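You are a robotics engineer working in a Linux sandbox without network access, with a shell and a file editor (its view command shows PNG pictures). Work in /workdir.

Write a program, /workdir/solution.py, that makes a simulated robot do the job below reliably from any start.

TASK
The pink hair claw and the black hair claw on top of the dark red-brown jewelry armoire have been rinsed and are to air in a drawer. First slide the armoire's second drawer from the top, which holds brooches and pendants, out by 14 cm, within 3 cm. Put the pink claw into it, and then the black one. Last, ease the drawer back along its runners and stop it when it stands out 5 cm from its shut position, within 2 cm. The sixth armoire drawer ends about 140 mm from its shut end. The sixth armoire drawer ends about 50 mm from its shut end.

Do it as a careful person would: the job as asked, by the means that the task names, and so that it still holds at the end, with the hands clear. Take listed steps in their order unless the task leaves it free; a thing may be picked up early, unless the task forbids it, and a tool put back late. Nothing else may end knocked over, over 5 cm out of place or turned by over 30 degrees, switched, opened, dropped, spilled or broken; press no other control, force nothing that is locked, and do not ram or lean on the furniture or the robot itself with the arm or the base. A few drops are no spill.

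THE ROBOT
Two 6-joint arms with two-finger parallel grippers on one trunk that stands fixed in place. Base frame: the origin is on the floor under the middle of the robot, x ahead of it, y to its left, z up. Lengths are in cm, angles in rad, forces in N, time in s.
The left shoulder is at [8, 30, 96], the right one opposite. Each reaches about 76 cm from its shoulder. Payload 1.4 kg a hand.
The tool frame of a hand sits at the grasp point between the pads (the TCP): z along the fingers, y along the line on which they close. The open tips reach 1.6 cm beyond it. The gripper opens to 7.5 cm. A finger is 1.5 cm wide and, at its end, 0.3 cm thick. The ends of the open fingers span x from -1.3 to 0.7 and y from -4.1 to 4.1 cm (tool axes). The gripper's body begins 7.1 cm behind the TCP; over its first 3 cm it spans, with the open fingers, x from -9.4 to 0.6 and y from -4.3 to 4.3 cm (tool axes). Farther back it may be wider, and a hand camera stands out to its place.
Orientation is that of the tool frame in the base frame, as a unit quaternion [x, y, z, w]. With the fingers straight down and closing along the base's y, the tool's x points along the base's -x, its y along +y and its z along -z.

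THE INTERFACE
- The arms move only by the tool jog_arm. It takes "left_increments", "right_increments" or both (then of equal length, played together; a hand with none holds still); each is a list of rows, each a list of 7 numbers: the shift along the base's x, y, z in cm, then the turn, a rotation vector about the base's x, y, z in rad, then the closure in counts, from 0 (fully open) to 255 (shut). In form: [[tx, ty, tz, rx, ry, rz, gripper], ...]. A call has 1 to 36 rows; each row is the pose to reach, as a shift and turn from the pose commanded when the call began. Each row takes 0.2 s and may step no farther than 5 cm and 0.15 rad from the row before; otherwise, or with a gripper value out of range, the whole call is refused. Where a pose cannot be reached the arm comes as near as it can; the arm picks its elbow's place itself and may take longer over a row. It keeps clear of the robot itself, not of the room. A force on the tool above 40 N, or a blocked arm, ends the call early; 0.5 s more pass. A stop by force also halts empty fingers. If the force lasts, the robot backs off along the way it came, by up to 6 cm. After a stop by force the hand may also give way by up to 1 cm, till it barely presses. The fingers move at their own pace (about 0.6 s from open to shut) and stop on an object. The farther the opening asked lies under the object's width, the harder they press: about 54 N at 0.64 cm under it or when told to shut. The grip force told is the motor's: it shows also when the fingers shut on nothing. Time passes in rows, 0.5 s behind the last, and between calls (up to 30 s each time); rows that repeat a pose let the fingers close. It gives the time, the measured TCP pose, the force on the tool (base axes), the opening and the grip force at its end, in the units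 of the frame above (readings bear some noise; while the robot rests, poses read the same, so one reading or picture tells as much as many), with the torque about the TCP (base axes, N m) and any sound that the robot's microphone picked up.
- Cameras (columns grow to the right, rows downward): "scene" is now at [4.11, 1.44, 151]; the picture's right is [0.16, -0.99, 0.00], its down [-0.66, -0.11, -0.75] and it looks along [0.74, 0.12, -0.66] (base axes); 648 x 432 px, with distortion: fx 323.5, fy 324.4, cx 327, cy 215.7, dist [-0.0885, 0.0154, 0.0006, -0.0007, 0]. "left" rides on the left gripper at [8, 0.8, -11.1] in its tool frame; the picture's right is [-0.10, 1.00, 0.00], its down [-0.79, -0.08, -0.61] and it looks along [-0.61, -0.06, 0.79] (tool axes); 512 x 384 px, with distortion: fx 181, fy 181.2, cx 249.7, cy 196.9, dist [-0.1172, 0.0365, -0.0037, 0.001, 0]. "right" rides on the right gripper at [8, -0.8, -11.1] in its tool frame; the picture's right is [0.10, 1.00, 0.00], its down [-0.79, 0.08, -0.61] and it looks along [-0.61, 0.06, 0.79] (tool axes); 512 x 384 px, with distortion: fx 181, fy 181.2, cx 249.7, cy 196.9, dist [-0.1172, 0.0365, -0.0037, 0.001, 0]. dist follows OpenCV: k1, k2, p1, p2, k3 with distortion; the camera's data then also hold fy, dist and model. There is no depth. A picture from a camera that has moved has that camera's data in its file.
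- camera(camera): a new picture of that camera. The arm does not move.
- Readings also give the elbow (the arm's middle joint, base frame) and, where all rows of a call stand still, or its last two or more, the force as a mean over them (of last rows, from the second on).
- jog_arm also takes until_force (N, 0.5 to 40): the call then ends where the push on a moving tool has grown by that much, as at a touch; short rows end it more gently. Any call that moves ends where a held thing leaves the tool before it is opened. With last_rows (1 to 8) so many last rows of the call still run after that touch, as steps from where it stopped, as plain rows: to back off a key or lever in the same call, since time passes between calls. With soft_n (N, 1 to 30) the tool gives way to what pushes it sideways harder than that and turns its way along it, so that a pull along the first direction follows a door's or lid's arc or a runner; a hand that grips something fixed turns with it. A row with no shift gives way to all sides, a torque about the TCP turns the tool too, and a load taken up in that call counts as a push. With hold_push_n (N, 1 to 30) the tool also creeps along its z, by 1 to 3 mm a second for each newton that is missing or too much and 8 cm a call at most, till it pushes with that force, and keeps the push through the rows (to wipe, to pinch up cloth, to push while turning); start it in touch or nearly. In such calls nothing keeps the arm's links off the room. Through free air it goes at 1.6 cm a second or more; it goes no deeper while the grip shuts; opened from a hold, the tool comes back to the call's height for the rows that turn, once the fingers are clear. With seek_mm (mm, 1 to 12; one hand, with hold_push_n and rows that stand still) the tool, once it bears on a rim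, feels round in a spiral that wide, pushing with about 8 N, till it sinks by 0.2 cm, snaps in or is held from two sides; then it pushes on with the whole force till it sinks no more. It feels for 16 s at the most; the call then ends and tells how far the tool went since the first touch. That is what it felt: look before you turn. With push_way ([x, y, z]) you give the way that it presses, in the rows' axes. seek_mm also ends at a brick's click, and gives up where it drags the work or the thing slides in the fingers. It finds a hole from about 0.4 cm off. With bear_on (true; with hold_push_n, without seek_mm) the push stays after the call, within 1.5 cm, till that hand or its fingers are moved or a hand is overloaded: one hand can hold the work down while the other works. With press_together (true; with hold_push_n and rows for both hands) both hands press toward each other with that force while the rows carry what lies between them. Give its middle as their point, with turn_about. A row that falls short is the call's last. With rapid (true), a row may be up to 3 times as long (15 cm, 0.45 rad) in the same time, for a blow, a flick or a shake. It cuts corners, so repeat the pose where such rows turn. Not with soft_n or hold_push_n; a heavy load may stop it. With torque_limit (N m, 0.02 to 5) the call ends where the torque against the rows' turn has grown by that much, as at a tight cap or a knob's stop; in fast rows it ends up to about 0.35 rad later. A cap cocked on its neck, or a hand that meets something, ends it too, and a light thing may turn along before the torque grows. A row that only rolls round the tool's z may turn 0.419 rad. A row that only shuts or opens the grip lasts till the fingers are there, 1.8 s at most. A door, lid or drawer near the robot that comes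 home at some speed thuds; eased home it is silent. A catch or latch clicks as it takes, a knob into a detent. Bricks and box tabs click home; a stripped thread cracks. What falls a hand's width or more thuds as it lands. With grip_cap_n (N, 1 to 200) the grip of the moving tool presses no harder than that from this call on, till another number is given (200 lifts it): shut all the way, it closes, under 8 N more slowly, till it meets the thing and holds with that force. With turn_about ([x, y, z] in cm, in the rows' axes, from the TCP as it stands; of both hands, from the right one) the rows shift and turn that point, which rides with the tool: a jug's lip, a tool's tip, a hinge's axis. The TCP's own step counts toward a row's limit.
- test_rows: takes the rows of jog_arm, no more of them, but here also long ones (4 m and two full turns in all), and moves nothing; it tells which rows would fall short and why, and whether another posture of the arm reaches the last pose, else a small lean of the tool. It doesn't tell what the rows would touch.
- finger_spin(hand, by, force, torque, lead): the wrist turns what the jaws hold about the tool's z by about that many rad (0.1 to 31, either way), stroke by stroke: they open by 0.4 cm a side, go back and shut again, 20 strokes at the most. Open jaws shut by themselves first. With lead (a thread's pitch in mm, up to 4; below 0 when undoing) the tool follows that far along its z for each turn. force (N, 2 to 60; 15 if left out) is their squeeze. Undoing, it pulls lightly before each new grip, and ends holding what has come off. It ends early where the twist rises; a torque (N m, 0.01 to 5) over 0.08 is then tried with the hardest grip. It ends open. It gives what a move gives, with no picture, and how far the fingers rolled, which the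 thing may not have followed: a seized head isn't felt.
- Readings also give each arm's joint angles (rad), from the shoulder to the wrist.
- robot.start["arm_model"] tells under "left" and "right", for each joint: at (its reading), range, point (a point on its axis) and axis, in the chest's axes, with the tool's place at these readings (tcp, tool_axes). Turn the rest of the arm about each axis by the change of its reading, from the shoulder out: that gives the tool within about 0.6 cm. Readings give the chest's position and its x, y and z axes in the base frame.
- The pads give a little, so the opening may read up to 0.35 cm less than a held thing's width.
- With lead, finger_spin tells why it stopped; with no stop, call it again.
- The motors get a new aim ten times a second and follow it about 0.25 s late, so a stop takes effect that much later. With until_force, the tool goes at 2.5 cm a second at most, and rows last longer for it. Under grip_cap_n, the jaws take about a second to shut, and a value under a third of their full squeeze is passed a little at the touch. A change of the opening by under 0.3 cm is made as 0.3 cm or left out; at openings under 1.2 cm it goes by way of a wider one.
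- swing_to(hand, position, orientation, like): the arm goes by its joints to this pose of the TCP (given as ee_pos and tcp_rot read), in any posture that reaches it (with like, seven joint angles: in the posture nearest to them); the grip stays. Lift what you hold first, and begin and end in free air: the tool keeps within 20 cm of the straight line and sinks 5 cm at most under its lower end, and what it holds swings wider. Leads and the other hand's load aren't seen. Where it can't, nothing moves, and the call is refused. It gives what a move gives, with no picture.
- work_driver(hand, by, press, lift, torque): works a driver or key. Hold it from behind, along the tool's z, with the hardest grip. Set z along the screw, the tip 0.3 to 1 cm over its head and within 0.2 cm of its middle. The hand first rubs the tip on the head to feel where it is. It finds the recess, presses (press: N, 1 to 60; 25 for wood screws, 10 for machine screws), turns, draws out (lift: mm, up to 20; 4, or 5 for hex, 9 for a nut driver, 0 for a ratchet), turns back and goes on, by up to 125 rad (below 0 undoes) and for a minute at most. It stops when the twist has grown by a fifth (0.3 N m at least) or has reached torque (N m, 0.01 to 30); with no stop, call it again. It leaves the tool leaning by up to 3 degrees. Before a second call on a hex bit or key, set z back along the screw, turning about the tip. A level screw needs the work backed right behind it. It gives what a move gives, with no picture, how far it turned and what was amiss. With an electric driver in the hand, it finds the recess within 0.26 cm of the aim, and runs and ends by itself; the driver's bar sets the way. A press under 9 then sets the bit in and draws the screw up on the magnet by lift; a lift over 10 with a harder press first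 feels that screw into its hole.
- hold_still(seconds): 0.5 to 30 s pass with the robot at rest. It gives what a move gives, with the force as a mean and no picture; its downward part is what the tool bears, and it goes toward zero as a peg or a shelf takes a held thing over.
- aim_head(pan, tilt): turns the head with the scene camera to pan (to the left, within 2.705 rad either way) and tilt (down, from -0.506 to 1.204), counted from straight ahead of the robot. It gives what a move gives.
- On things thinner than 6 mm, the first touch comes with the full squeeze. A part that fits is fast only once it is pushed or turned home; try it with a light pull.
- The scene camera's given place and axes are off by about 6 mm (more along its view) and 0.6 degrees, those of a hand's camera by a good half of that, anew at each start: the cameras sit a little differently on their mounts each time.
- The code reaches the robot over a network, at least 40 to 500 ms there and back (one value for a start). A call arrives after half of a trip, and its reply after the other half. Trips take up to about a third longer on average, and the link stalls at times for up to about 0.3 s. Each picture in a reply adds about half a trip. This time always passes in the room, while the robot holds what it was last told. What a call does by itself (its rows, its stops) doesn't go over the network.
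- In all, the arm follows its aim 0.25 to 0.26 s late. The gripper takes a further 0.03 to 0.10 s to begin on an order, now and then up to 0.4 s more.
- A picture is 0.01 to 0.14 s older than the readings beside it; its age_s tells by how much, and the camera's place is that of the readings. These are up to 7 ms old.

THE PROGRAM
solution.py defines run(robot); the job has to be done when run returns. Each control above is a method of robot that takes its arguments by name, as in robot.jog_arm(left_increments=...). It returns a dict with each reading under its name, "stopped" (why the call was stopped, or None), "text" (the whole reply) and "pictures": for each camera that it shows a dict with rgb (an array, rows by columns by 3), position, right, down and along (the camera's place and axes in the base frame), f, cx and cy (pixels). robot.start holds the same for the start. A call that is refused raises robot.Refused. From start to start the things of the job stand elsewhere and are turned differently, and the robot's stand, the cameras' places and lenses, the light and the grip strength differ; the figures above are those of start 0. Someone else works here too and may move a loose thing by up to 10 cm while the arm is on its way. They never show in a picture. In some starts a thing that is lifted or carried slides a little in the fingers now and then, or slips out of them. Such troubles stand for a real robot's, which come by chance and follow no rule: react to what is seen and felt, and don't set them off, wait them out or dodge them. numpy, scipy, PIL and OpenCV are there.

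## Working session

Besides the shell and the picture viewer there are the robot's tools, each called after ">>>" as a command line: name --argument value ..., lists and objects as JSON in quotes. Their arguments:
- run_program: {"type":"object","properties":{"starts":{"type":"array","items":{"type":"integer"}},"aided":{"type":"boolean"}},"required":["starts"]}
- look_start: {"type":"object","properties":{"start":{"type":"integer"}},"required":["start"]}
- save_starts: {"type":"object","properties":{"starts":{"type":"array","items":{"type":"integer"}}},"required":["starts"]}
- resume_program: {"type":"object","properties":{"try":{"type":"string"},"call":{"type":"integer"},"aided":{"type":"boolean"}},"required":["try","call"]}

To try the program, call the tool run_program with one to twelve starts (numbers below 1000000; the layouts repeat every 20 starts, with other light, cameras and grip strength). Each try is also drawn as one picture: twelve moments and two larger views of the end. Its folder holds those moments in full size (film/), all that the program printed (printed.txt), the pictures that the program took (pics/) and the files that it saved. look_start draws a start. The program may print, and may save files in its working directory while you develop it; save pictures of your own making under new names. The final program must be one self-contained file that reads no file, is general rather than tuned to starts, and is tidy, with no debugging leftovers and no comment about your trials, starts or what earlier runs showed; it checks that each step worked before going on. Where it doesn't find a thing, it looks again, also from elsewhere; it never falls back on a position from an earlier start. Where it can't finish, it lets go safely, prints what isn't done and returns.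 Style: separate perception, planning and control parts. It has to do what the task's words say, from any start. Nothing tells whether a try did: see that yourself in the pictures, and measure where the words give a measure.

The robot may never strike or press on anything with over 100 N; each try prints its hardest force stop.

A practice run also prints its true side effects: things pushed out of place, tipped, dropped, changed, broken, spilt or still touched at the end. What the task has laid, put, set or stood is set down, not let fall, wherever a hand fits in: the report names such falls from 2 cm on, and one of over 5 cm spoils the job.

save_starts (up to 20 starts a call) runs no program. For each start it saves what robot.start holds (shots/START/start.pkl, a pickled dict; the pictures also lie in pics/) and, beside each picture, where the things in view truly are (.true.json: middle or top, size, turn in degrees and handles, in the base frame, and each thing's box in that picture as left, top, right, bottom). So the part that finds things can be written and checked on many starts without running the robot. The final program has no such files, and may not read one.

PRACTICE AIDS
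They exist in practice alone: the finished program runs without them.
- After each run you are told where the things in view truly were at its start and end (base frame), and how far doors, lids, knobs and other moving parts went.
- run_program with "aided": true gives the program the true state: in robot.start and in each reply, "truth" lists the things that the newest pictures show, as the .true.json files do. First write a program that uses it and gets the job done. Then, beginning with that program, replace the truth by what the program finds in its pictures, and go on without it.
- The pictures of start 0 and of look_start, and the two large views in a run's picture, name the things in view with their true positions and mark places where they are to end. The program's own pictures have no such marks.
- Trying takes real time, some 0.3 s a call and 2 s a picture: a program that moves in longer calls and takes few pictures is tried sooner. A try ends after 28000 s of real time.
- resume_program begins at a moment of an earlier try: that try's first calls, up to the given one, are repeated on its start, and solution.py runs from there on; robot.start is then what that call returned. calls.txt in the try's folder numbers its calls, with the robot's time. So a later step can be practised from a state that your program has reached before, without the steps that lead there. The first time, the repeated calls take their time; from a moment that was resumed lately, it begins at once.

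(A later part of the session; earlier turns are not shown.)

```bash
cd /workdir && ls && wc -l src/*.py && cat src/00_head.py src/10_geometry.py src/20_things.py src/30_robot.py
```

```text
build.py
dev
pics
runs
shots
solution.py
src
src_v1
start0
view
   18 src/00_head.py
   99 src/10_geometry.py
  194 src/20_things.py
  146 src/30_robot.py
  242 src/40_vision.py
  128 src/44_claws.py
  105 src/46_locator.py
  319 src/50_planning.py
  102 src/60_control.py
  337 src/70_job.py
 1690 total
"""Air two hair claws in the second drawer of a jewelry armoire.

Lengths are in cm, angles in rad.  All planning is done in the armoire's frame:
the origin is on the floor under the tip of the shut drawers' knobs, u (first
axis) points out of the front, v runs along the front and z is up.

Parts: geometry, models of the things and of the robot, perception, planning,
control, and the job itself.
"""
from contextlib import suppress
from dataclasses import dataclass, field, replace
from functools import partial

import cv2
import numpy as np
from scipy.spatial import KDTree
from scipy.spatial.transform import Rotation


# ------------------------------------------------------------------ geometry

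OUT, ALONG, UP = np.eye(3)


def unit(vectors):
    return vectors / np.maximum(np.linalg.norm(vectors, axis=-1, keepdims=True), 1e-9)


def dot(a, b):
    return np.sum(a * b, axis=-1)


def turn(rotation_vectors):
    vectors = np.asarray(rotation_vectors, float)
    matrices = Rotation.from_rotvec(vectors.reshape(-1, 3)).as_matrix()
    return matrices.reshape(vectors.shape + (3,))


def turn_vector(matrices):
    vectors = Rotation.from_matrix(matrices.reshape(-1, 3, 3)).as_rotvec()
    return vectors.reshape(matrices.shape[:-1])


def lattice(*axes):
    """All combinations of the given values, one per row."""
    return np.stack(np.meshgrid(*axes, indexing="ij"), -1).reshape(-1, len(axes))


def resample(polyline, step):
    """Evenly spaced points on a polyline, with the unit tangents there."""
    polyline = np.asarray(polyline, float)
    legs = np.diff(polyline, axis=0)
    ends = np.r_[0, np.cumsum(np.linalg.norm(legs, axis=1))]
    count = max(1, round(ends[-1] / step))
    at = (np.arange(count) + 0.5) * ends[-1] / count
    leg = np.searchsorted(ends, at) - 1
    tangents = unit(legs[leg])
    return polyline[leg] + tangents * (at - ends[leg])[:, None], tangents


@dataclass
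class Pose:
    """A rigid pose, or an array of them; the columns of R are its axes."""
    R: np.ndarray
    p: np.ndarray

    def __matmul__(self, other):
        return Pose(self.R @ other.R, self.p + (self.R @ other.p[..., None])[..., 0])

    def __getitem__(self, index):
        return Pose(self.R[index], self.p[index])

    def inverse(self):
        back = np.swapaxes(self.R, -1, -2)
        return Pose(back, -(back @ self.p[..., None])[..., 0])

    def carry(self, points):
        return np.asarray(points) @ np.swapaxes(self.R, -1, -2) + self.p[..., None, :]

    def shifted(self, shift):
        p = self.p + shift
        return Pose(np.broadcast_to(self.R, p.shape + (3,)), p)

    def nudged(self, step):
        """Moved by step = (shift, turn about its own origin), in the outer axes."""
        return Pose(turn(step[..., 3:6]) @ self.R, self.p + step[..., :3])

    def step_to(self, other):
        spin = turn_vector(other.R @ np.swapaxes(self.R, -1, -2))
        return np.concatenate([other.p - self.p, spin], -1)


def level_pose(place, yaw):
    return Pose(turn(np.multiply.outer(yaw, UP)), np.asarray(place, float))


def heading_of(direction):
    return float(np.arctan2(direction[1], direction[0]))


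def ramp(values, zero, one):
    return np.clip((values - zero) / (one - zero), 0, 1)


def minimise(cost, low, high, trials, rounds, seeds=()):
    """The row between the bounds with the least cost, and that cost (evolution search)."""
    random = np.random.default_rng(1)
    pool = np.vstack([random.uniform(low, high, (2 * trials, len(low))), *seeds])
    costs = cost(pool)
    for _ in range(rounds):
        best = np.argsort(costs)[:max(8, trials // 6)]
        pool, costs = pool[best], costs[best]
        base, ahead, behind = pool[random.integers(len(pool), size=(3, trials))]
        fresh = base + random.uniform(0, 1, (trials, 1)) * (pool[0] - base) + 0.7 * (ahead - behind)
        fresh = np.clip(fresh, low, high)
        pool, costs = np.vstack([pool, fresh]), np.r_[costs, cost(fresh)]
    return pool[costs.argmin()], float(costs.min())

# ------------------------------------------------------ models of the things

TOP_Z = 103.1
RIM_Z, RIM_RADIUS = 102.3, 0.82
HALF_RIM = [(-1.88, 0), (-2.1, 3), (-2.5, 6), (-3.0, 9), (-3.4, 12), (-3.6, 14),
            (-2.07, 16.8), (-3.1, 21.65), (-36.8, 21.65), (-36.8, 0)]
RIM = np.array(HALF_RIM + [(u, -v) for u, v in HALF_RIM[-2::-1]])
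FRONT_HALF, FRONT_MIDDLE, FRONT_END, FRONT_BACK = 15.3, -2.05, -3.46, -4.75
FRONTS = [(92.65, 97.7), (83.4, 92.05), (73.65, 82.8), (64.5, 73.3), (54.95, 64.0)]
KNOB_HEIGHTS = [95.0, 87.8, 78.5, 68.9, 59.5]
DRAWER = 1
PLATE_U, PLATE_RADIUS = -2.0, 1.46
KNOB_U, KNOB_WIDTH = -0.7, 2.0
TRAY_Z, TRAY_HALF, TRAY_WALL_Z, TRAY_BACK = 84.1, 14.5, 91.5, -32.7
TOP_KNOB_BOX = [(-3.0, -1.3, KNOB_HEIGHTS[0] - 1.3), (0.3, 1.3, KNOB_HEIGHTS[0] + 1.3)]
POST_U, POST_V, POST_RADIUS = -5.2, 18.15, 2.25


def front_u(v):
    """Where the bowed face of a shut drawer lies."""
    return FRONT_MIDDLE + (FRONT_END - FRONT_MIDDLE) * (np.asarray(v) / FRONT_HALF) ** 2


def lid_outline():
    """The outer edge of the armoire's top, seen from above."""
    return RIM + RIM_RADIUS * np.sign(RIM - RIM.mean(0))


@dataclass
class Edges:
    """Points on edges that show in pictures.  A rounded edge has a radius and
    shows where the line of sight grazes it, on the side that `outward` names."""
    points: np.ndarray
    tangents: np.ndarray
    outward: np.ndarray
    radius: np.ndarray
    slides: np.ndarray
    STEP = 0.3

    @staticmethod
    def along(polyline, outward=(0, 0, 0), radius=0.0, slides=False):
        points, tangents = resample(polyline, Edges.STEP)
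        ones = np.ones(len(points))
        return Edges(points, tangents, np.outer(ones, outward), ones * radius, ones * slides)

    @staticmethod
    def joined(parts):
        return Edges(*(np.concatenate(values)
                       for values in zip(*(vars(part).values() for part in parts))))


def armoire_edges():
    rim = Edges.along(np.c_[RIM, np.full(len(RIM), RIM_Z)], radius=RIM_RADIUS)
    rim.outward = np.cross(rim.tangents, UP)
    parts = [rim]
    across = np.linspace(-FRONT_HALF, FRONT_HALF, 13)
    circle = np.linspace(0, 2 * np.pi, 25)
    for index, ((low, high), knob_z) in enumerate(zip(FRONTS, KNOB_HEIGHTS)):
        slides = index == DRAWER
        for z in (low, high):
            bow = np.c_[front_u(across), across, np.full(13, z)]
            parts.append(Edges.along(bow, slides=slides))
        for v in (-FRONT_HALF, FRONT_HALF):
            parts.append(Edges.along([(FRONT_END, v, low), (FRONT_END, v, high)], slides=slides))
        plate = np.c_[np.full(25, PLATE_U), PLATE_RADIUS * np.cos(circle),
                      knob_z + PLATE_RADIUS * np.sin(circle)]
        parts.append(Edges.along(plate, slides=slides))
    high = FRONTS[DRAWER][1]
    parts.append(Edges.along([(FRONT_BACK, -FRONT_HALF, high), (FRONT_BACK, FRONT_HALF, high)],
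                             slides=True))
    for side in (-1, 1):
        wall = [(u, side * (TRAY_HALF + 0.5), TRAY_WALL_Z) for u in (FRONT_BACK, -22)]
        parts.append(Edges.along(wall, slides=True))
        post = [(POST_U, side * POST_V, z) for z in (60, 87)]
        parts.append(Edges.along(post, outward=side * ALONG, radius=POST_RADIUS))
    return Edges.joined(parts)


def sight_blockers(opening):
    """Boxes (low corner, high corner) that lie just inside the armoire's wood."""
    low, high = FRONTS[DRAWER]
    boxes = [[(-35, -19.0, 0), (FRONT_END - 0.4, 19.0, 101.5)],
             [(-36, -21.0, 101.8), (-3.7, 21.0, 102.8)],
             [(-36, -7.0, 101.8), (-2.4, 7.0, 102.8)],
             [(opening + FRONT_BACK + 0.2, -14.9, low + 0.2), (opening + FRONT_END - 0.2, 14.9, high - 0.2)],
             [(opening + FRONT_BACK + 0.2, -8.0, low + 0.2), (opening + FRONT_MIDDLE - 0.6, 8.0, high - 0.2)],
             [(-30, -14.6, low + 0.2), (opening + FRONT_BACK, 14.6, TRAY_WALL_Z - 0.3)]]
    return np.array(boxes)


CLAW_LENGTH, CLAW_WIDTH, CLAW_HEIGHT = 6.0, 3.1, 4.3
CLAW_BARS = [lattice((-3, 3), (0.15 * side, 1.15 * side), (1.95, 2.4)) for side in (-1, 1)]
CLAW_WINGS = [np.array([(a, w * side, h) for a in (-1.3, 1.3)
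                        for w, h in [(0.3, 2.4), (0.65, 2.4), (1.4, 4.2), (1.15, 4.3)]]) for side in (-1, 1)]
CLAW_TEETH = np.array([[(a + 0.3 * side, w * side, h)
                        for w, h in [(1.0, 2.0), (1.35, 1.35), (1.15, 0.65), (0.15, 0.2)]]
                       for side in (-1, 1) for a in np.linspace(-2.4, 2.4, 5)])
TOOTH_THICKNESS = 0.4
CLAW_PARTS = [np.array([(a * end, w * side, h) for end in (-1, 1) for side in (-1, 1) for a, w, h in
                        [(2.8, 0.4, 0), (2.8, 1.3, 0.5), (2.8, 1.55, 1.3), (3, 1.15, 2.4)]]),
              np.vstack(CLAW_WINGS)]
CLAW_CORNERS = np.vstack(CLAW_PARTS)
CLAW_MIDDLE = np.array([0, 0, 1.9])


def resting(roll):
    """The claw, rolled about its length, with its middle over the origin and its foot at z = 0."""
    R = turn(roll * OUT)
    return Pose(R, -R @ CLAW_MIDDLE * [1, 1, 0] - UP * (CLAW_CORNERS @ R.T)[:, 2].min())


CLAW_RESTS = {"upright": resting(0.0), "on its side": resting(1.6), "upside down": resting(np.pi)}


@dataclass
class Claw:
    """A claw at rest: the spot under its middle, the heading of its length and how it lies;
    and how well it matched a picture that showed that share of it."""
    spot: np.ndarray
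    yaw: float
    rest: str = "upright"
    match: float = 0.0
    shown: float = 1.0

    @property
    def in_tray(self):
        return self.spot[2] < TRAY_WALL_Z

    @property
    def pose(self):
        return level_pose(self.spot, self.yaw) @ CLAW_RESTS[self.rest]


CLAW_SKIN = np.array([(a, side * w, h) for side in (-1, 1)
                      for w, h, half, count in [(0.7, 0.1, 2.7, 3), (1.55, 1.1, 2.7, 4), (1.1, 2.4, 3.0, 4),
                                                (1.35, 4.3, 1.3, 2)]
                      for a in np.linspace(-half, half, count)])


@dataclass
class Grip:
    """A way to hold a claw: the claw's axis that the fingers close along, the width between the pads,
    the places (in the claw's frame) that they press between, the height that the fingers stay over,
    a cost, and which of its two sides the hand comes from."""
    axis: int
    width: float
    contacts: np.ndarray
    floor: float = 0.0
    cost: float = 0.0
    flipped: bool = False

    @property
    def heading(self):
        """The hand's heading, counted from the claw's."""
        return (self.axis == 0) * np.pi / 2 + self.flipped * np.pi


BY_ENDS = Grip(0, CLAW_LENGTH, lattice([0], (-0.6, 0, 0.6), [2.1]))
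BY_TEETH = Grip(1, CLAW_WIDTH, lattice(np.linspace(-2.2, 2.2, 9), [0], [1.45]))
BY_WING_ENDS = Grip(0, 2.6, lattice([0], (-0.9, 0, 0.9), [3.8]), floor=2.4, cost=3.0)
BY_WINGS = Grip(1, 2.7, lattice((-0.6, 0, 0.6), [0], [3.9]), floor=2.4, cost=8.0)
BY_HEIGHT = Grip(2, CLAW_HEIGHT, lattice((-0.8, 0, 0.8), (-0.5, 0, 0.5), [2.1]), cost=2.0)
GRIPS = {rest: [replace(grip, flipped=flipped) for grip in grips for flipped in (False, True)]
         for rest, grips in {"upright": [BY_ENDS, BY_TEETH, BY_WING_ENDS, BY_WINGS],
                             "on its side": [BY_ENDS, BY_HEIGHT],
                             "upside down": [BY_ENDS, BY_TEETH]}.items()}


def solid_boxes(opening):
    """Boxes (low corner, high corner) round the armoire's parts; the tray's floor is left out."""
    low, high = FRONTS[DRAWER]
    back, face = opening + FRONT_BACK, opening + FRONT_MIDDLE
    boxes = [[(-37.6, -22.5, 101.3), (-1.1, 22.5, TOP_Z)],
             [(-37.0, -20.5, high + 0.5), (FRONT_MIDDLE, 20.5, 102.0)],
             [(-37.0, -20.5, 0.0), (0.0, 20.5, low - 2.5)],
             TOP_KNOB_BOX,
             [(back, -FRONT_HALF, low), (face - 1.3, FRONT_HALF, high)],
             [(back, -11.0, low), (face - 0.9, 11.0, high)]]
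    for side in (-1, 1):
        v = sorted(side * np.array([TRAY_HALF - 0.1, FRONT_HALF]))
        boxes.append([(-30.0, v[0], low), (back, v[1], TRAY_WALL_Z)])
        v = sorted(side * np.array([FRONT_HALF, 22.0]))
        boxes.append([(-37.0, v[0], 0.0), (-2.9, v[1], 102.0)])
    return boxes


# Space that the arms keep out of: the back of the top, where bottles stand, and the
# room to either side of the armoire.
ROOM_BOXES = [[(-60, -31, 100), (-21.8, 21, 120)],
              [(-60, -90, 0), (5, -31, 130)],
              [(-60, -90, 0), (36, -30, 90)],
              [(-60, 44, 0), (0, 110, 107)],
              [(-60, 50, 0), (-15, 110, 130)]]

# -------------------------------------------------------- model of the robot

SIDES = {"left": 1, "right": -1}
FULL_GAP = 7.5
PARKED = np.array([-0.45, -0.6, 1.6, 1.25, np.pi / 2, 0.0])
TRUNK_BOXES = [[(-12, -9, 0), (7, 9, 160)], [(-10, -36, 70), (13, 36, 91)]]


def read_tool(readings, side):
    R = Rotation.from_quat(readings[side + "_tcp_rot"]).as_matrix()
    return Pose(R, np.array(readings[side + "_ee_pos"], float))


class ArmModel:
    """Kinematics of one arm in the base frame; joint angles come six to a row."""
    SHOULDER_OFFSET, UPPER_ARM, FOREARM, ELBOW_BEND = 2.0, 26.4, 25.22, 0.2402
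    WRIST_LINK = 7.41
    WRIST_IN_TOOL = np.array([-4.45, 0.0, -16.6])

    def __init__(self, side, start):
        model = start["arm_model"][side]
        self.sign = SIDES[side]
        self.limits = np.delete(model["range"], 2, axis=0)
        self.shoulder = np.array([*model["point"][0][:2], model["point"][1][2]]) + start["chest position"]

    def forward(self, q):
        """The tool's pose, and the arm's skeleton: shoulder, elbow, forearm's end,
        wrist centre and the end of the wrist motor."""
        azimuth = -self.sign * q[..., 0]
        radial = np.stack([np.cos(azimuth), np.sin(azimuth), 0 * azimuth], -1)
        sideways = np.cross(UP, radial)

        def leaning(angle):
            return radial * np.sin(angle)[..., None] + UP * np.cos(angle)[..., None]

        pitch = q[..., 1] + q[..., 2] + q[..., 3]
        shoulder = self.shoulder + self.SHOULDER_OFFSET * radial
        elbow = shoulder + self.UPPER_ARM * leaning(q[..., 1])
        cuff = elbow + self.FOREARM * leaning(q[..., 1] + q[..., 2] - self.ELBOW_BEND)
        wrist = cuff + self.WRIST_LINK * leaning(pitch)
        swing = (self.sign * (q[..., 4] - np.pi / 2))[..., None]
        roll = (self.sign * q[..., 5])[..., None]
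        z = leaning(pitch) * np.cos(swing) + sideways * np.sin(swing)
        belly = leaning(pitch + np.pi / 2)
        x = belly * np.cos(roll) - np.cross(z, belly) * np.sin(roll)
        R = np.stack([x, np.cross(z, x), z], -1)
        skeleton = np.stack([shoulder, elbow, cuff, wrist, wrist - 7.0 * belly], -2)
        return Pose(R, wrist - R @ self.WRIST_IN_TOOL), skeleton

    def inverse(self, tool):
        """Joint angles (elbow up), and by how many cm the arm is too short."""
        x, y, z = np.moveaxis(tool.R, -1, 0)
        wrist = tool.p + tool.R @ self.WRIST_IN_TOOL - self.shoulder
        radial = unit(wrist * [1, 1, 0])
        pitch = np.arctan2(dot(z, radial), z[..., 2]) % (2 * np.pi)
        out = dot(wrist, radial) - self.SHOULDER_OFFSET - self.WRIST_LINK * np.sin(pitch)
        rise = wrist[..., 2] - self.WRIST_LINK * np.cos(pitch)
        a, b = self.UPPER_ARM, self.FOREARM
        bend = np.arccos(np.clip((out ** 2 + rise ** 2 - a * a - b * b) / (2 * a * b), -1, 1))
        lean = np.arctan2(out, rise) - np.arctan2(b * np.sin(bend), a + b * np.cos(bend))
        belly = radial * np.cos(pitch)[..., None] - UP * np.sin(pitch)[..., None]
        q = np.stack([-self.sign * np.arctan2(radial[..., 1], radial[..., 0]),
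                      lean, bend + self.ELBOW_BEND, pitch - lean - bend - self.ELBOW_BEND,
                      np.pi / 2 + self.sign * np.arcsin(np.clip(dot(z, np.cross(UP, radial)), -1, 1)),
                      self.sign * np.arctan2(dot(y, belly), dot(x, belly))], -1)
        return q, np.maximum(np.hypot(out, rise) - a - b, 0)

    def slack(self, q):
        """How far the joints are from their limits and the elbow from being straight."""
        bend = q[..., 2] - self.ELBOW_BEND
        to_limits = np.minimum(q - self.limits[:, 0], self.limits[:, 1] - q).min(-1)
        return np.minimum(to_limits, 0.55 * bend * np.abs(bend))

    def jacobian(self, q):
        """Step of the tool (shift, turn) for each joint's angle."""
        here = self.forward(q)[0]
        return here.step_to(self.forward(q + 1e-4 * np.eye(6))[0]).T / 1e-4


def hand_hulls(gap):
    """Corners of the gripper's convex parts, in the tool's frame."""
    profile = [(0.3, 1.7, 0.3), (-1.2, 1.7, 0.3), (0.6, -4.8, 2.7), (-9.4, -4.6, 2.7),
               (0.6, -6.5, 2.7), (-9.4, -6.5, 2.7)]
    fingers = [np.array([(x, side * (gap / 2 + y), z) for x, z, thick in profile for y in (0, thick)])
               for side in (-1, 1)]
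    return fingers + [lattice((-9.4, 0.6), (-4.3, 4.3), (-8.5, -6.4)),
                      lattice((-7.5, -1.4), (-3, 3), (-19, -8.5))]



def open_gripper_edges(side):
    """Edges of the wide open gripper that its own camera sees, in the tool's frame."""
    finger = [[(0.36, 4.12, 1.7), (0.45, 4.55, -1.08), (0.54, 6.08, -5.01), (0.61, 6.11, -5.97)],
              [(0.3, 3.75, 1.7), (-1.18, 3.79, 1.3), (-3.0, 3.85, -0.99), (-4.99, 3.88, -3.77)]]
    racks = [[(0.55, -3.0, -6.35), (0.55, -0.3, -6.38)], [(0.54, 0.5, -7.39), (0.54, 2.5, -7.4)],
             [(0.55, 4.2, -6.17), (0.55, 6.0, -6.17)], [(0.55, 6.23, -6.21), (-3.0, 6.21, -6.23)],
             [(0.55, -6.19, -6.7), (-3.0, -6.16, -6.73)]]
    lines = [np.multiply(line, (1, mirror, 1)) for line in finger for mirror in (-1, 1)]
    lines += [np.multiply(line, (1, -SIDES[side], 1)) for line in racks]
    return Edges.joined([Edges.along(line) for line in lines])


def hand_balls(side, gap):
    """Balls (x, y, z, radius) that fill the gripper and its camera, in the tool's frame."""
    balls = []
    for z, back, thick, count in [(1.55, -1.2, 0.3, 3), (0.5, -1.9, 0.55, 3), (-0.8, -2.9, 0.8, 4),
                                  (-2.2, -3.9, 1.3, 4), (-3.6, -5.2, 1.9, 4), (-5.3, -9.4, 2.6, 5)]:
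        radius = thick / 2
        xs = np.linspace(back + radius, 0.45 - radius, count)
        balls.append(lattice(xs, (-gap / 2 - radius, gap / 2 + radius), [z], [radius]))
    balls.append(lattice(np.linspace(-8.5, -0.3, 4), np.linspace(-3.5, 3.5, 4), [-7.5], [1.4]))
    balls.append(lattice([-4.45], [0], (-11, -14, -17), [3.6]))
    balls.append([(-8.3, 0, -9.9, 1.8), (8.8, 0.8 * SIDES[side], -12, 1.9)])
    balls.append(lattice((0, 2.2, 4.4, 6.6), [0.8 * SIDES[side]], [-12.3], [1.3]))
    return np.vstack(balls)


ARM_RADII = np.array([4.5] * 3 + [5.5] + [4.5] * 6 + [5.0, 4.2])


def arm_ball_centres(skeleton):
    """Centres of the balls (of ARM_RADII) along an arm's skeleton."""
    shoulder, elbow, cuff, _, motor = np.moveaxis(skeleton, -2, 0)
    upper = [shoulder + share * (elbow - shoulder) for share in (0.4, 0.6, 0.8, 1)]
    lower = [elbow + share * (cuff - elbow) for share in np.arange(1, 8) / 7]
    return np.stack(upper + lower + [motor], -2)


@dataclass
class Arm:
    """An arm as it truly stands to the armoire.  Joint angles are those that the motors read."""
    side: str
    model: ArmModel
    base: Pose
    offsets: np.ndarray

    def forward(self, q):
        tool, skeleton = self.model.forward(q + self.offsets)
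        return self.base @ tool, self.base.carry(skeleton.reshape(-1, 3)).reshape(skeleton.shape)

    def inverse(self, tool):
        """Joint angles, and their slack, which is negative where the pose is out of reach."""
        q, shortfall = self.model.inverse(self.base.inverse() @ tool)
        slack = np.minimum(self.model.slack(q), self.model.slack(q - self.offsets))
        return q - self.offsets, slack - 0.085 * shortfall
```

```bash
cd /workdir && cat src/50_planning.py src/60_control.py
```

```text
# ------------------------------------------------------------------ planning

@dataclass
class World:
    """What is known of the things' places, in the armoire's frame.  The trinkets are points
    on the drawer's floor, given as they lie when it is shut."""
    opening: float = 0.0
    claws: dict = field(default_factory=dict)
    trinkets: KDTree = field(default_factory=lambda: KDTree(np.zeros((0, 2))))
    robot_base: Pose = None

    def without(self, colour):
        return replace(self, claws={name: claw for name, claw in self.claws.items() if name != colour})

    def boxes(self):
        """The obstacles, as rows of centre, half sizes and yaw."""
        def row(corners, frame):
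            low, high = np.min(corners, 0), np.max(corners, 0)
            return [*frame.carry([(low + high) / 2])[0], *(high - low) / 2, heading_of(frame.R[:, 0])]

        rows = [row(box, level_pose((0, 0, 0), 0)) for box in solid_boxes(self.opening) + ROOM_BOXES]
        rows += [row(box, self.robot_base) for box in TRUNK_BOXES]
        for claw in self.claws.values():
            rows += [row(CLAW_RESTS[claw.rest].carry(part), level_pose(claw.spot, claw.yaw))
                     for part in CLAW_PARTS]
        return np.array(rows, np.float32)

    def trinket_room(self, points):
        """For each set of points, the least level distance of its low ones to the trinkets (3 at most)."""
        distances, _ = self.trinkets.query(points[..., :2] - (self.opening, 0), distance_upper_bound=3)
        return np.minimum(distances + np.maximum(points[..., 2] - TRAY_Z - 2.2, 0), 3).min(-1)

    def support(self, places):
        """How far places lie inside the area, seen from above, of the top and the open drawer."""
        u, v = places[..., 0], np.abs(places[..., 1])
        over_top = np.minimum(-2.5 - u, 21.0 - v)
        return np.maximum(over_top, np.minimum(self.opening + FRONT_BACK - u, TRAY_HALF - v))


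def clearance(centres, radii, boxes):
    """For each set of balls, its least distance to the boxes (negative inside; 6 at most)."""
    x, y, z = np.ascontiguousarray(np.moveaxis(centres, -1, 0), np.float32)
    radii = radii.astype(np.float32)
    least = np.full(x.shape, 6, np.float32)
    for cx, cy, cz, hx, hy, hz, yaw in boxes:
        a, b = x - cx, y - cy
        if yaw:
            a, b = a * np.cos(yaw) + b * np.sin(yaw), b * np.cos(yaw) - a * np.sin(yaw)
        a, b, c = np.abs(a) - hx, np.abs(b) - hy, np.abs(z - cz) - hz
        outside = np.sqrt(np.maximum(a, 0) ** 2 + np.maximum(b, 0) ** 2 + np.maximum(c, 0) ** 2)
        np.minimum(least, outside + np.minimum(np.maximum(np.maximum(a, b), c), 0) - radii, out=least)
    return least.min(-1)


def lack(value, wanted, scale):
    """The cost of falling short of a wanted value."""
    return (np.maximum(wanted - value, 0) / scale) ** 2


def strain(room, slack, wanted_room):
    """The cost of passing close to things or to the limits of the joints."""
    return lack(room, wanted_room, 0.45) + lack(room, 0.2, 0.08) + lack(slack, 0.12, 0.05) + lack(slack, 0.03, 0.008)


@dataclass
class Body:
    """An arm with its gripper at one opening, and with what it holds, as balls."""
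    arm: Arm
    balls: np.ndarray

    @staticmethod
    def of(arm, gap, held=None):
        balls = hand_balls(arm.side, gap)
        if held:
            balls = np.vstack([balls, np.c_[held.carry(CLAW_SKIN), np.zeros(len(CLAW_SKIN))]])
        return Body(arm, balls)

    def room(self, q, boxes, tool=None):
        """Clearance at these joint angles; a tool pose that is out of reach may be given too."""
        reached, skeleton = self.arm.forward(q)
        centres = np.concatenate([(tool or reached).carry(self.balls[:, :3]), arm_ball_centres(skeleton)], -2)
        return clearance(centres, np.r_[self.balls[:, 3], ARM_RADII], boxes)

    def check(self, tool, boxes):
        """Clearance and joint slack at these poses of the tool."""
        q, slack = self.arm.inverse(tool)
        return self.room(q, boxes, tool), slack


@dataclass
class Stroke:
    """A straight move of the tool to a pose, from `way` away of it, with the fingers `gap` apart."""
    arm: Arm
    pose: Pose
    way: np.ndarray
    gap: float
    cost: float = 0.0
    room: float = 0.0
    slack: float = 0.0

    @property
    def feasible(self):
        return self.room > 0.1 and self.slack > 0.02

    def along(self, shares):
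        """The tool's poses at these shares of the way out; the shares make the first axis."""
        return self.pose.shifted(np.multiply.outer(shares, self.way))


def best_stroke(lay_out, low, high, trials=240, rounds=12):
    """The stroke of least cost among those that lay_out makes of rows between the bounds."""
    row, _ = minimise(lambda rows: lay_out(rows).cost, low, high, trials, rounds)
    many = lay_out(row[None])
    return Stroke(many.arm, many.pose[0], many.way[0], many.gap,
                  float(many.cost[0]), float(many.room[0]), float(many.slack[0]))


def way_back(R, slant):
    """A direction back from the fingertips that keeps to the plane of the pads."""
    return R[..., 0] * np.sin(slant)[..., None] - R[..., 2] * np.cos(slant)[..., None]


FINGERS_DOWN = np.diag([-1.0, 1.0, -1.0])
FINGERS_TO_FRONT = np.array([[0.0, 0, -1], [0, -1, 0], [-1, 0, 0]])
KNOB_GAP = 4.4
LIFT = 3.0
RELEASE_HEIGHT = 0.45


def leaning_tool(heading, pitch, roll=0.0):
    """Orientations with the fingers pitched from straight down toward a heading."""
    level = turn(np.multiply.outer(heading, UP))
    return level @ turn(np.multiply.outer(roll, OUT)) @ turn(np.multiply.outer(-pitch, ALONG)) @ FINGERS_DOWN


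def plan_knob_grip(arm, world, goal):
    """How to take the drawer's knob so that it can be slid to the opening `goal`."""
    body, gripping = Body.of(arm, KNOB_GAP), Body.of(arm, KNOB_WIDTH)
    knob = np.array([KNOB_U + world.opening, 0, KNOB_HEIGHTS[DRAWER]])
    slide = (goal - world.opening) * OUT
    before, after = world.boxes(), replace(world, opening=goal).boxes()
    tips = gripping.balls[gripping.balls[:, 2] > 0, :3]

    def lay_out(rows):
        roll, skew, pitch = rows.T
        R = turn(np.outer(roll, OUT)) @ turn(np.outer(skew, UP)) @ turn(np.outer(pitch, ALONG)) @ FINGERS_TO_FRONT
        lead = -((tips - [-0.5, 0, 0]) @ np.swapaxes(R, 1, 2))[..., 0].min(-1) + 0.15
        depth = (lead - (KNOB_U - PLATE_U) + 0.25) / -R[:, 0, 2]
        pose = Pose(R, knob + 0.5 * R[..., 0] - depth[:, None] * R[..., 2])
        stroke = Stroke(arm, pose, -7 * R[..., 2], KNOB_GAP)
        ends = stroke.along([0, 1])
        room, slack = np.minimum(body.check(ends, before), body.check(ends.shifted(slide), after)).min(1)
        cost = (strain(room, slack, 1.5) + lack(slack, 0.3, 0.3) + (skew / 0.15) ** 2 + (pitch / 0.6) ** 2
                + lack(1.7 - depth, 1.0, 0.15) + 0.3 * np.sin(roll) ** 2)
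        return replace(stroke, cost=cost, room=room, slack=slack)

    return best_stroke(lay_out, (-np.pi, -0.4, -1.0), (np.pi, 0.4, 1.0))


def plan_look(arm, mount, world, corners, eye):
    """A pose from which the hand's camera, near the place `eye`, has the corners in the part of its
    picture that the gripper leaves free."""
    body, boxes = Body.of(arm, FULL_GAP), world.boxes()
    ahead = heading_of(eye - arm.base.p)

    def lay_out(rows):
        R = leaning_tool(ahead + rows[:, 3], rows[:, 4], rows[:, 5])
        pose = Pose(R, eye + rows[:, :3] - R @ mount.p)
        seen = (pose @ mount).inverse().carry(corners)
        right, down = np.arctan2(seen[..., 0], seen[..., 2]), np.arctan2(seen[..., 1], seen[..., 2])
        framing = lack(-np.abs(right), -0.85, 0.1) + lack(down, -0.75, 0.05) + lack(-down, 0.1, 0.15)
        room, slack = body.check(pose, boxes)
        cost = strain(room, slack, 3.5) + framing.sum(1) + np.sum((rows[:, :3] / (2.0, 6.0, 5.0)) ** 2, 1)
        return Stroke(arm, pose, 0 * pose.p, FULL_GAP, cost, room, slack)

    return best_stroke(lay_out, (-8, -12, -6, -1.3, -0.6, -0.5), (8, 12, 10, 1.3, 1.2, 0.5), 150, 14)


def plan_tray_look(arm, mount, world):
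    front = world.opening + FRONT_BACK
    floor = lattice((-3, front), (-TRAY_HALF, TRAY_HALF), [TRAY_Z + 1])
    return plan_look(arm, mount, world, floor, np.array([front, 0, 108.0]))


def plan_top_look(arm, mount, world):
    return plan_look(arm, mount, world, lattice((-22, -3), (-20, 20), [TOP_Z]), np.array([10.0, 0, 126.0]))


def bite(points):
    """How far points, given in the tool's frame, lie within the outline of the pads."""
    x, z = points[..., 0], points[..., 2]
    return np.minimum(np.minimum(0.35 - x, 1.7 - z), 0.8 * (x + 1.2) + 0.6 * (1.6 - z))


def plan_claw_grip(arm, world, colour, grip):
    """How to take a claw by a grip."""
    claw, boxes = world.claws[colour], world.without(colour).boxes()
    contacts = claw.pose.carry(grip.contacts)
    corners = claw.pose.carry(CLAW_CORNERS[CLAW_CORNERS[:, 2] > grip.floor])
    middle = claw.pose.carry([CLAW_MIDDLE])
    heading = claw.yaw + grip.heading
    gap, reach, rise = (min(FULL_GAP, grip.width + 2.4), 9.0, 7.0) if claw.in_tray else (FULL_GAP, 6.5, 2.5)
    balls = hand_balls(arm.side, gap)
    fingers, body = balls[balls[:, 2] > -3], Body(arm, balls[balls[:, 2] <= -3])
    tips = fingers[fingers[:, 2] > 1, :3]

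    def lay_out(rows):
        skew, roll, pitch, ahead, height, slant = rows.T
        R = leaning_tool(heading + skew, pitch, roll)
        pad = contacts.mean(0) + ahead[:, None] * turn(np.outer(heading + skew, UP))[..., 0] + np.outer(height, UP)
        pad += R[..., 1] * dot(contacts.mean(0) - pad, R[..., 1])[:, None]
        pose = Pose(R, pad + 0.6 * R[..., 0])
        stroke = Stroke(arm, pose, reach * way_back(R, slant), gap)
        path = pose.shifted(np.stack([0 * stroke.way, 0.5 * stroke.way, stroke.way, 0 * stroke.way + LIFT * UP]))
        room, slack = body.check(path, boxes)
        room = np.minimum(room, clearance(path.carry(fingers[:, :3]), fingers[:, 3], boxes[1:])).min(0)
        slack = (slack + [[0], [0], [0], [0.04]]).min(0)
        skim = (pose.carry(fingers[:, :3])[..., 2] - fingers[:, 3]).min(-1) - claw.spot[2]
        skim -= grip.floor - (grip.floor > 0) * np.abs(R[:, 2, 1]) * (gap - grip.width) / 2
        local = pose.inverse()
        lever = np.linalg.norm((local.carry(contacts) - local.carry(middle))[..., ::2], axis=-1)
        depth = (bite(local.carry(contacts)) - 0.1 * (lever - lever.min(-1, keepdims=True))).max(-1)
        play = gap / 2 - np.abs(local.carry(corners)[..., 1]).max(-1)
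        cost = (strain(room, slack, 1.3) + lack(skim, 0.65, 0.15) + lack(depth, 0.9, 0.25) + lack(depth, 0.3, 0.05)
                + lack(play, 1.3, 0.45) + (skew / 0.2) ** 2 + (roll / 0.15) ** 2 + (ahead / 2.0) ** 2
                + (slant / 0.7) ** 2 + (pitch / 1.0) ** 4 + lack(stroke.way[:, 2], rise, 2.0)
                + lack(world.trinket_room(pose.carry(tips)), 1.0, 0.4) + grip.cost)
        return replace(stroke, cost=cost, room=np.min([room, skim, depth, play], 0), slack=slack)

    return best_stroke(lay_out, (-0.6, -0.45, -0.6, -3.0, -1.0, -1.0), (0.6, 0.45, 1.65, 3.0, 2.0, 0.6))


def may_reach(arm, claw, grip):
    """A quick test of whether a grip is worth planning."""
    skew, pitch = lattice((-0.35, 0, 0.35), np.linspace(-0.4, 1.6, 11)).T
    R = leaning_tool(claw.yaw + grip.heading + skew, pitch)
    return arm.inverse(Pose(R, claw.pose.carry(grip.contacts).mean(0) - R[..., 2]))[1].max() > -0.05


def plan_set_down(arm, world, held, width, carried):
    """How to set down in the drawer a claw that has the pose `held` in the tool's frame.
    It stands as it stood while the tool has the orientation `carried`, or one turned about z.
    The first claw keeps to one side, to leave room for the second."""
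    gap = min(FULL_GAP, width + 1.4)
    body, boxes = Body.of(arm, gap, held), world.boxes()
    middle = held.carry([CLAW_MIDDLE])[0]
    low_parts = np.vstack([held.carry(CLAW_SKIN), body.balls[body.balls[:, 2] > 1, :3]])
    heading = heading_of(-arm.base.p) - heading_of(carried[:, 1]) + np.pi / 2
    first = not any(claw.in_tray for claw in world.claws.values())

    def lay_out(rows):
        yaw, lean_u, lean_v, u, v, slant = rows.T
        R = turn(np.c_[lean_u, lean_v, 0 * u]) @ turn(np.outer(heading + yaw, UP)) @ carried
        lowest = (low_parts @ R[:, 2].T).min(0)
        pose = Pose(R, np.c_[u, v, TRAY_Z + RELEASE_HEIGHT - lowest] - R @ middle * [1, 1, 0])
        way = way_back(R, slant)
        way *= 9.0 / np.maximum(way[:, 2:], 0.6)
        stroke = Stroke(arm, pose, way, gap)
        room, slack = np.min(body.check(stroke.along([0, 0.25, 0.5, 0.75, 1]), boxes), 1)
        centre = pose.p + R @ middle
        roll = dot(np.c_[lean_u, lean_v], (R @ held.R[:, 0])[:, :2])
        cost = (strain(room, slack, 1.6) + (lean_u ** 2 + lean_v ** 2) / 0.3 ** 2 + (slant / 1.5) ** 2
                + lack(TRAY_Z + 2.6, centre[:, 2], 0.35) + lack(way[:, 2], 9, 1.0)
                + lack(world.trinket_room(pose.carry(low_parts)), 1.2, 0.45) + first * lack(np.abs(v), 4.5, 2.5)
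                + lack(world.support(centre + way), 3.5, 1.2) + lack(0.2, np.abs(roll), 0.12))
        return replace(stroke, cost=cost, room=room, slack=slack)

    reach = (world.opening + FRONT_BACK - 1.5, TRAY_HALF - 2.5)
    return best_stroke(lay_out, (-np.pi, -1, -1, -4, -reach[1], -1.0), (np.pi, 1, 1, *reach, 0.6), 300, 16)


def plan_taking(arms, world, colour):
    """The best grip on a claw and the stroke to it, or None.  A claw on the top has to fit
    into the drawer in that grip."""
    claw = world.claws[colour]
    options = [(grip, plan_claw_grip(arm, world, colour, grip))
               for arm in arms for grip in GRIPS[claw.rest] if may_reach(arm, claw, grip)]
    best, least = None, np.inf
    for grip, take in sorted(options, key=lambda option: option[1].cost):
        if take.feasible and take.cost + 1.5 < least:
            held = take.pose.inverse() @ claw.pose
            put = take if claw.in_tray else plan_set_down(take.arm, world.without(colour), held, grip.width, take.pose.R)
            if put.feasible and take.cost + put.cost < least:
                best, least = (grip, take), take.cost + put.cost
                note("  option", grip.heading, grip.width, describe(take), describe(put))  # dev
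    return best


def plan_route(body, start, end, world, carrying=False):
    """Joint angles from start to end round the obstacles, and the least clearance on the way.
    What is carried stays low, and over the top or the drawer."""
    boxes = world.boxes()
    ends = body.room(np.array([start, end]), boxes)

    def paths(rows, count):
        share = np.linspace(0, 1, count)[:, None]
        bulges = np.pad(rows.reshape(-1, 2, 4), ((0, 0), (0, 0), (0, 2)))
        return start + share * (end - start) + np.sin(np.pi * share * (1, 2)) @ bulges

    def cost(rows):
        q = paths(rows, 18)
        places = body.arm.forward(q)[0].p
        gone = np.linalg.norm(places - places[:, :1], axis=-1), np.linalg.norm(places - places[:, -1:], axis=-1)
        wanted = np.minimum(np.minimum(ends[0] + 0.3 * gone[0], ends[1] + 0.3 * gone[1]), 2.2 if carrying else 3.5)
        slack = body.arm.model.slack(q)
        total = lack(body.room(q, boxes), wanted, 0.3) + lack(slack, np.minimum(slack[:, [0, -1]].min(), 0.1), 0.02)
        if carrying:
            total += lack(world.support(places), 3.0, 2.0) + lack(TOP_Z + 5, places[..., 2], 3.0)
        return total.mean(1) + 3 * dot(rows, rows)

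    best = np.zeros(8)
    if cost(best[None])[0] > 0.05:
        reach = np.array([0.5, 0.9, 0.9, 0.9, 0.25, 0.4, 0.4, 0.4])
        near = np.random.default_rng(0).normal(0, 0.2, (100, 8)) * reach
        best, _ = minimise(cost, -reach, reach, 80, 14, [best, near])
    q = paths(best[None], 60)[0]
    return q, float(np.min(body.room(q, boxes) - min(ends.min(), 0)))


# ------------------------------------------------------------------- control

class Trouble(Exception):
    """A step can't be done."""


class Hand:
    """Moves one arm; poses are those of the true tool in the armoire's frame."""
    MOST_ROWS = 36

    def __init__(self, robot, side, locator):
        self.robot, self.side, self.locator = robot, side, locator
        self.readings = robot.start
        self.closure = 0

    @property
    def arm(self):
        return self.locator.arm(self.side)

    @property
    def joints(self):
        return self.arm.model.inverse(read_tool(self.readings, self.side))[0]

    @property
    def pose(self):
        return self.arm.forward(self.joints)[0]

    @property
    def gap(self):
        return self.readings[self.side + "_finger_gap"]

    @property
    def holds(self):
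        return self.closure == 255 and self.gap > 0.5 and self.readings[self.side + "_finger_force"] > 3

    def miss(self, goal):
        return float(np.linalg.norm(goal.p - self.pose.p))

    def _jog(self, steps, **options):
        """Play rows of steps from the commanded pose.  Tells whether all of them were played."""
        rows = [[*map(float, step), self.closure] for step in steps]
        self.readings = self.robot.jog_arm(**{self.side + "_increments": rows}, **options)
        trace(self, rows, options)  # dev
        return not self.readings["stopped"] and "out of reach" not in self.readings["text"]

    def follow(self, path, speed, **options):
        """Go along a path of joint angles at `speed` cm a row, starting and stopping gently."""
        model = self.arm.model
        poses = model.forward(path)[0]
        legs = poses[:-1].step_to(poses[1:])
        effort = np.max([np.linalg.norm(legs[:, :3], axis=1) / speed,
                         np.linalg.norm(legs[:, 3:], axis=1) / min(0.11, 0.045 * speed)], 0)
        marks = np.r_[0, np.cumsum(effort + 1e-9)]
        count = int(marks[-1]) + 3
        pace = np.minimum(np.minimum(np.arange(count) + 1, count - np.arange(count)), 3.0)
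        at = np.cumsum(pace) * marks[-1] / pace.sum()
        aims = model.forward(np.column_stack([np.interp(at, marks, angles) for angles in path.T]))[0]
        origin = poses[0]
        for first in range(0, count, self.MOST_ROWS):
            batch = aims[first:first + self.MOST_ROWS]
            if not self._jog(origin.step_to(batch), **options):
                return False
            origin = batch[-1]
        return True

    def go_straight(self, goal, speed, **options):
        here = self.pose
        line = here.nudged(np.outer(np.linspace(0, 1, 12), here.step_to(goal)))
        return self.follow(self.arm.inverse(line)[0], speed, **options)

    def go_by(self, shift, speed, **options):
        return self.go_straight(self.pose.shifted(shift), speed, **options)

    def settle(self, goal, within):
        """Make up for what the soft joints have left the tool short of a goal."""
        for _ in range(3):
            miss = self.pose.step_to(goal)
            if np.linalg.norm(miss * [1, 1, 1, 6, 6, 6]) < within:
                break
            if not self.go_straight(self.pose.nudged(0.8 * miss), 1.0):
                return False
        return True

    def feel_to(self, goal):
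        """Go straight to a goal, and stop at a touch.  Tells whether it got there untouched.
        The joints' friction can read like a touch, so a stop far from the goal is tried more firmly."""
        for force in (14, 28):
            if self.go_straight(goal, 0.6, until_force=force):
                return True
            if self.miss(goal) < 1.0 or (self.closure == 255 and not self.holds):
                break
        return False

    def open_to(self, gap):
        self.closure = round(255 * (1 - gap / FULL_GAP))
        self._jog(np.zeros((2, 6)))

    def shut(self, force):
        self.closure = 255
        self._jog(np.zeros((6, 6)), grip_cap_n=force)
```

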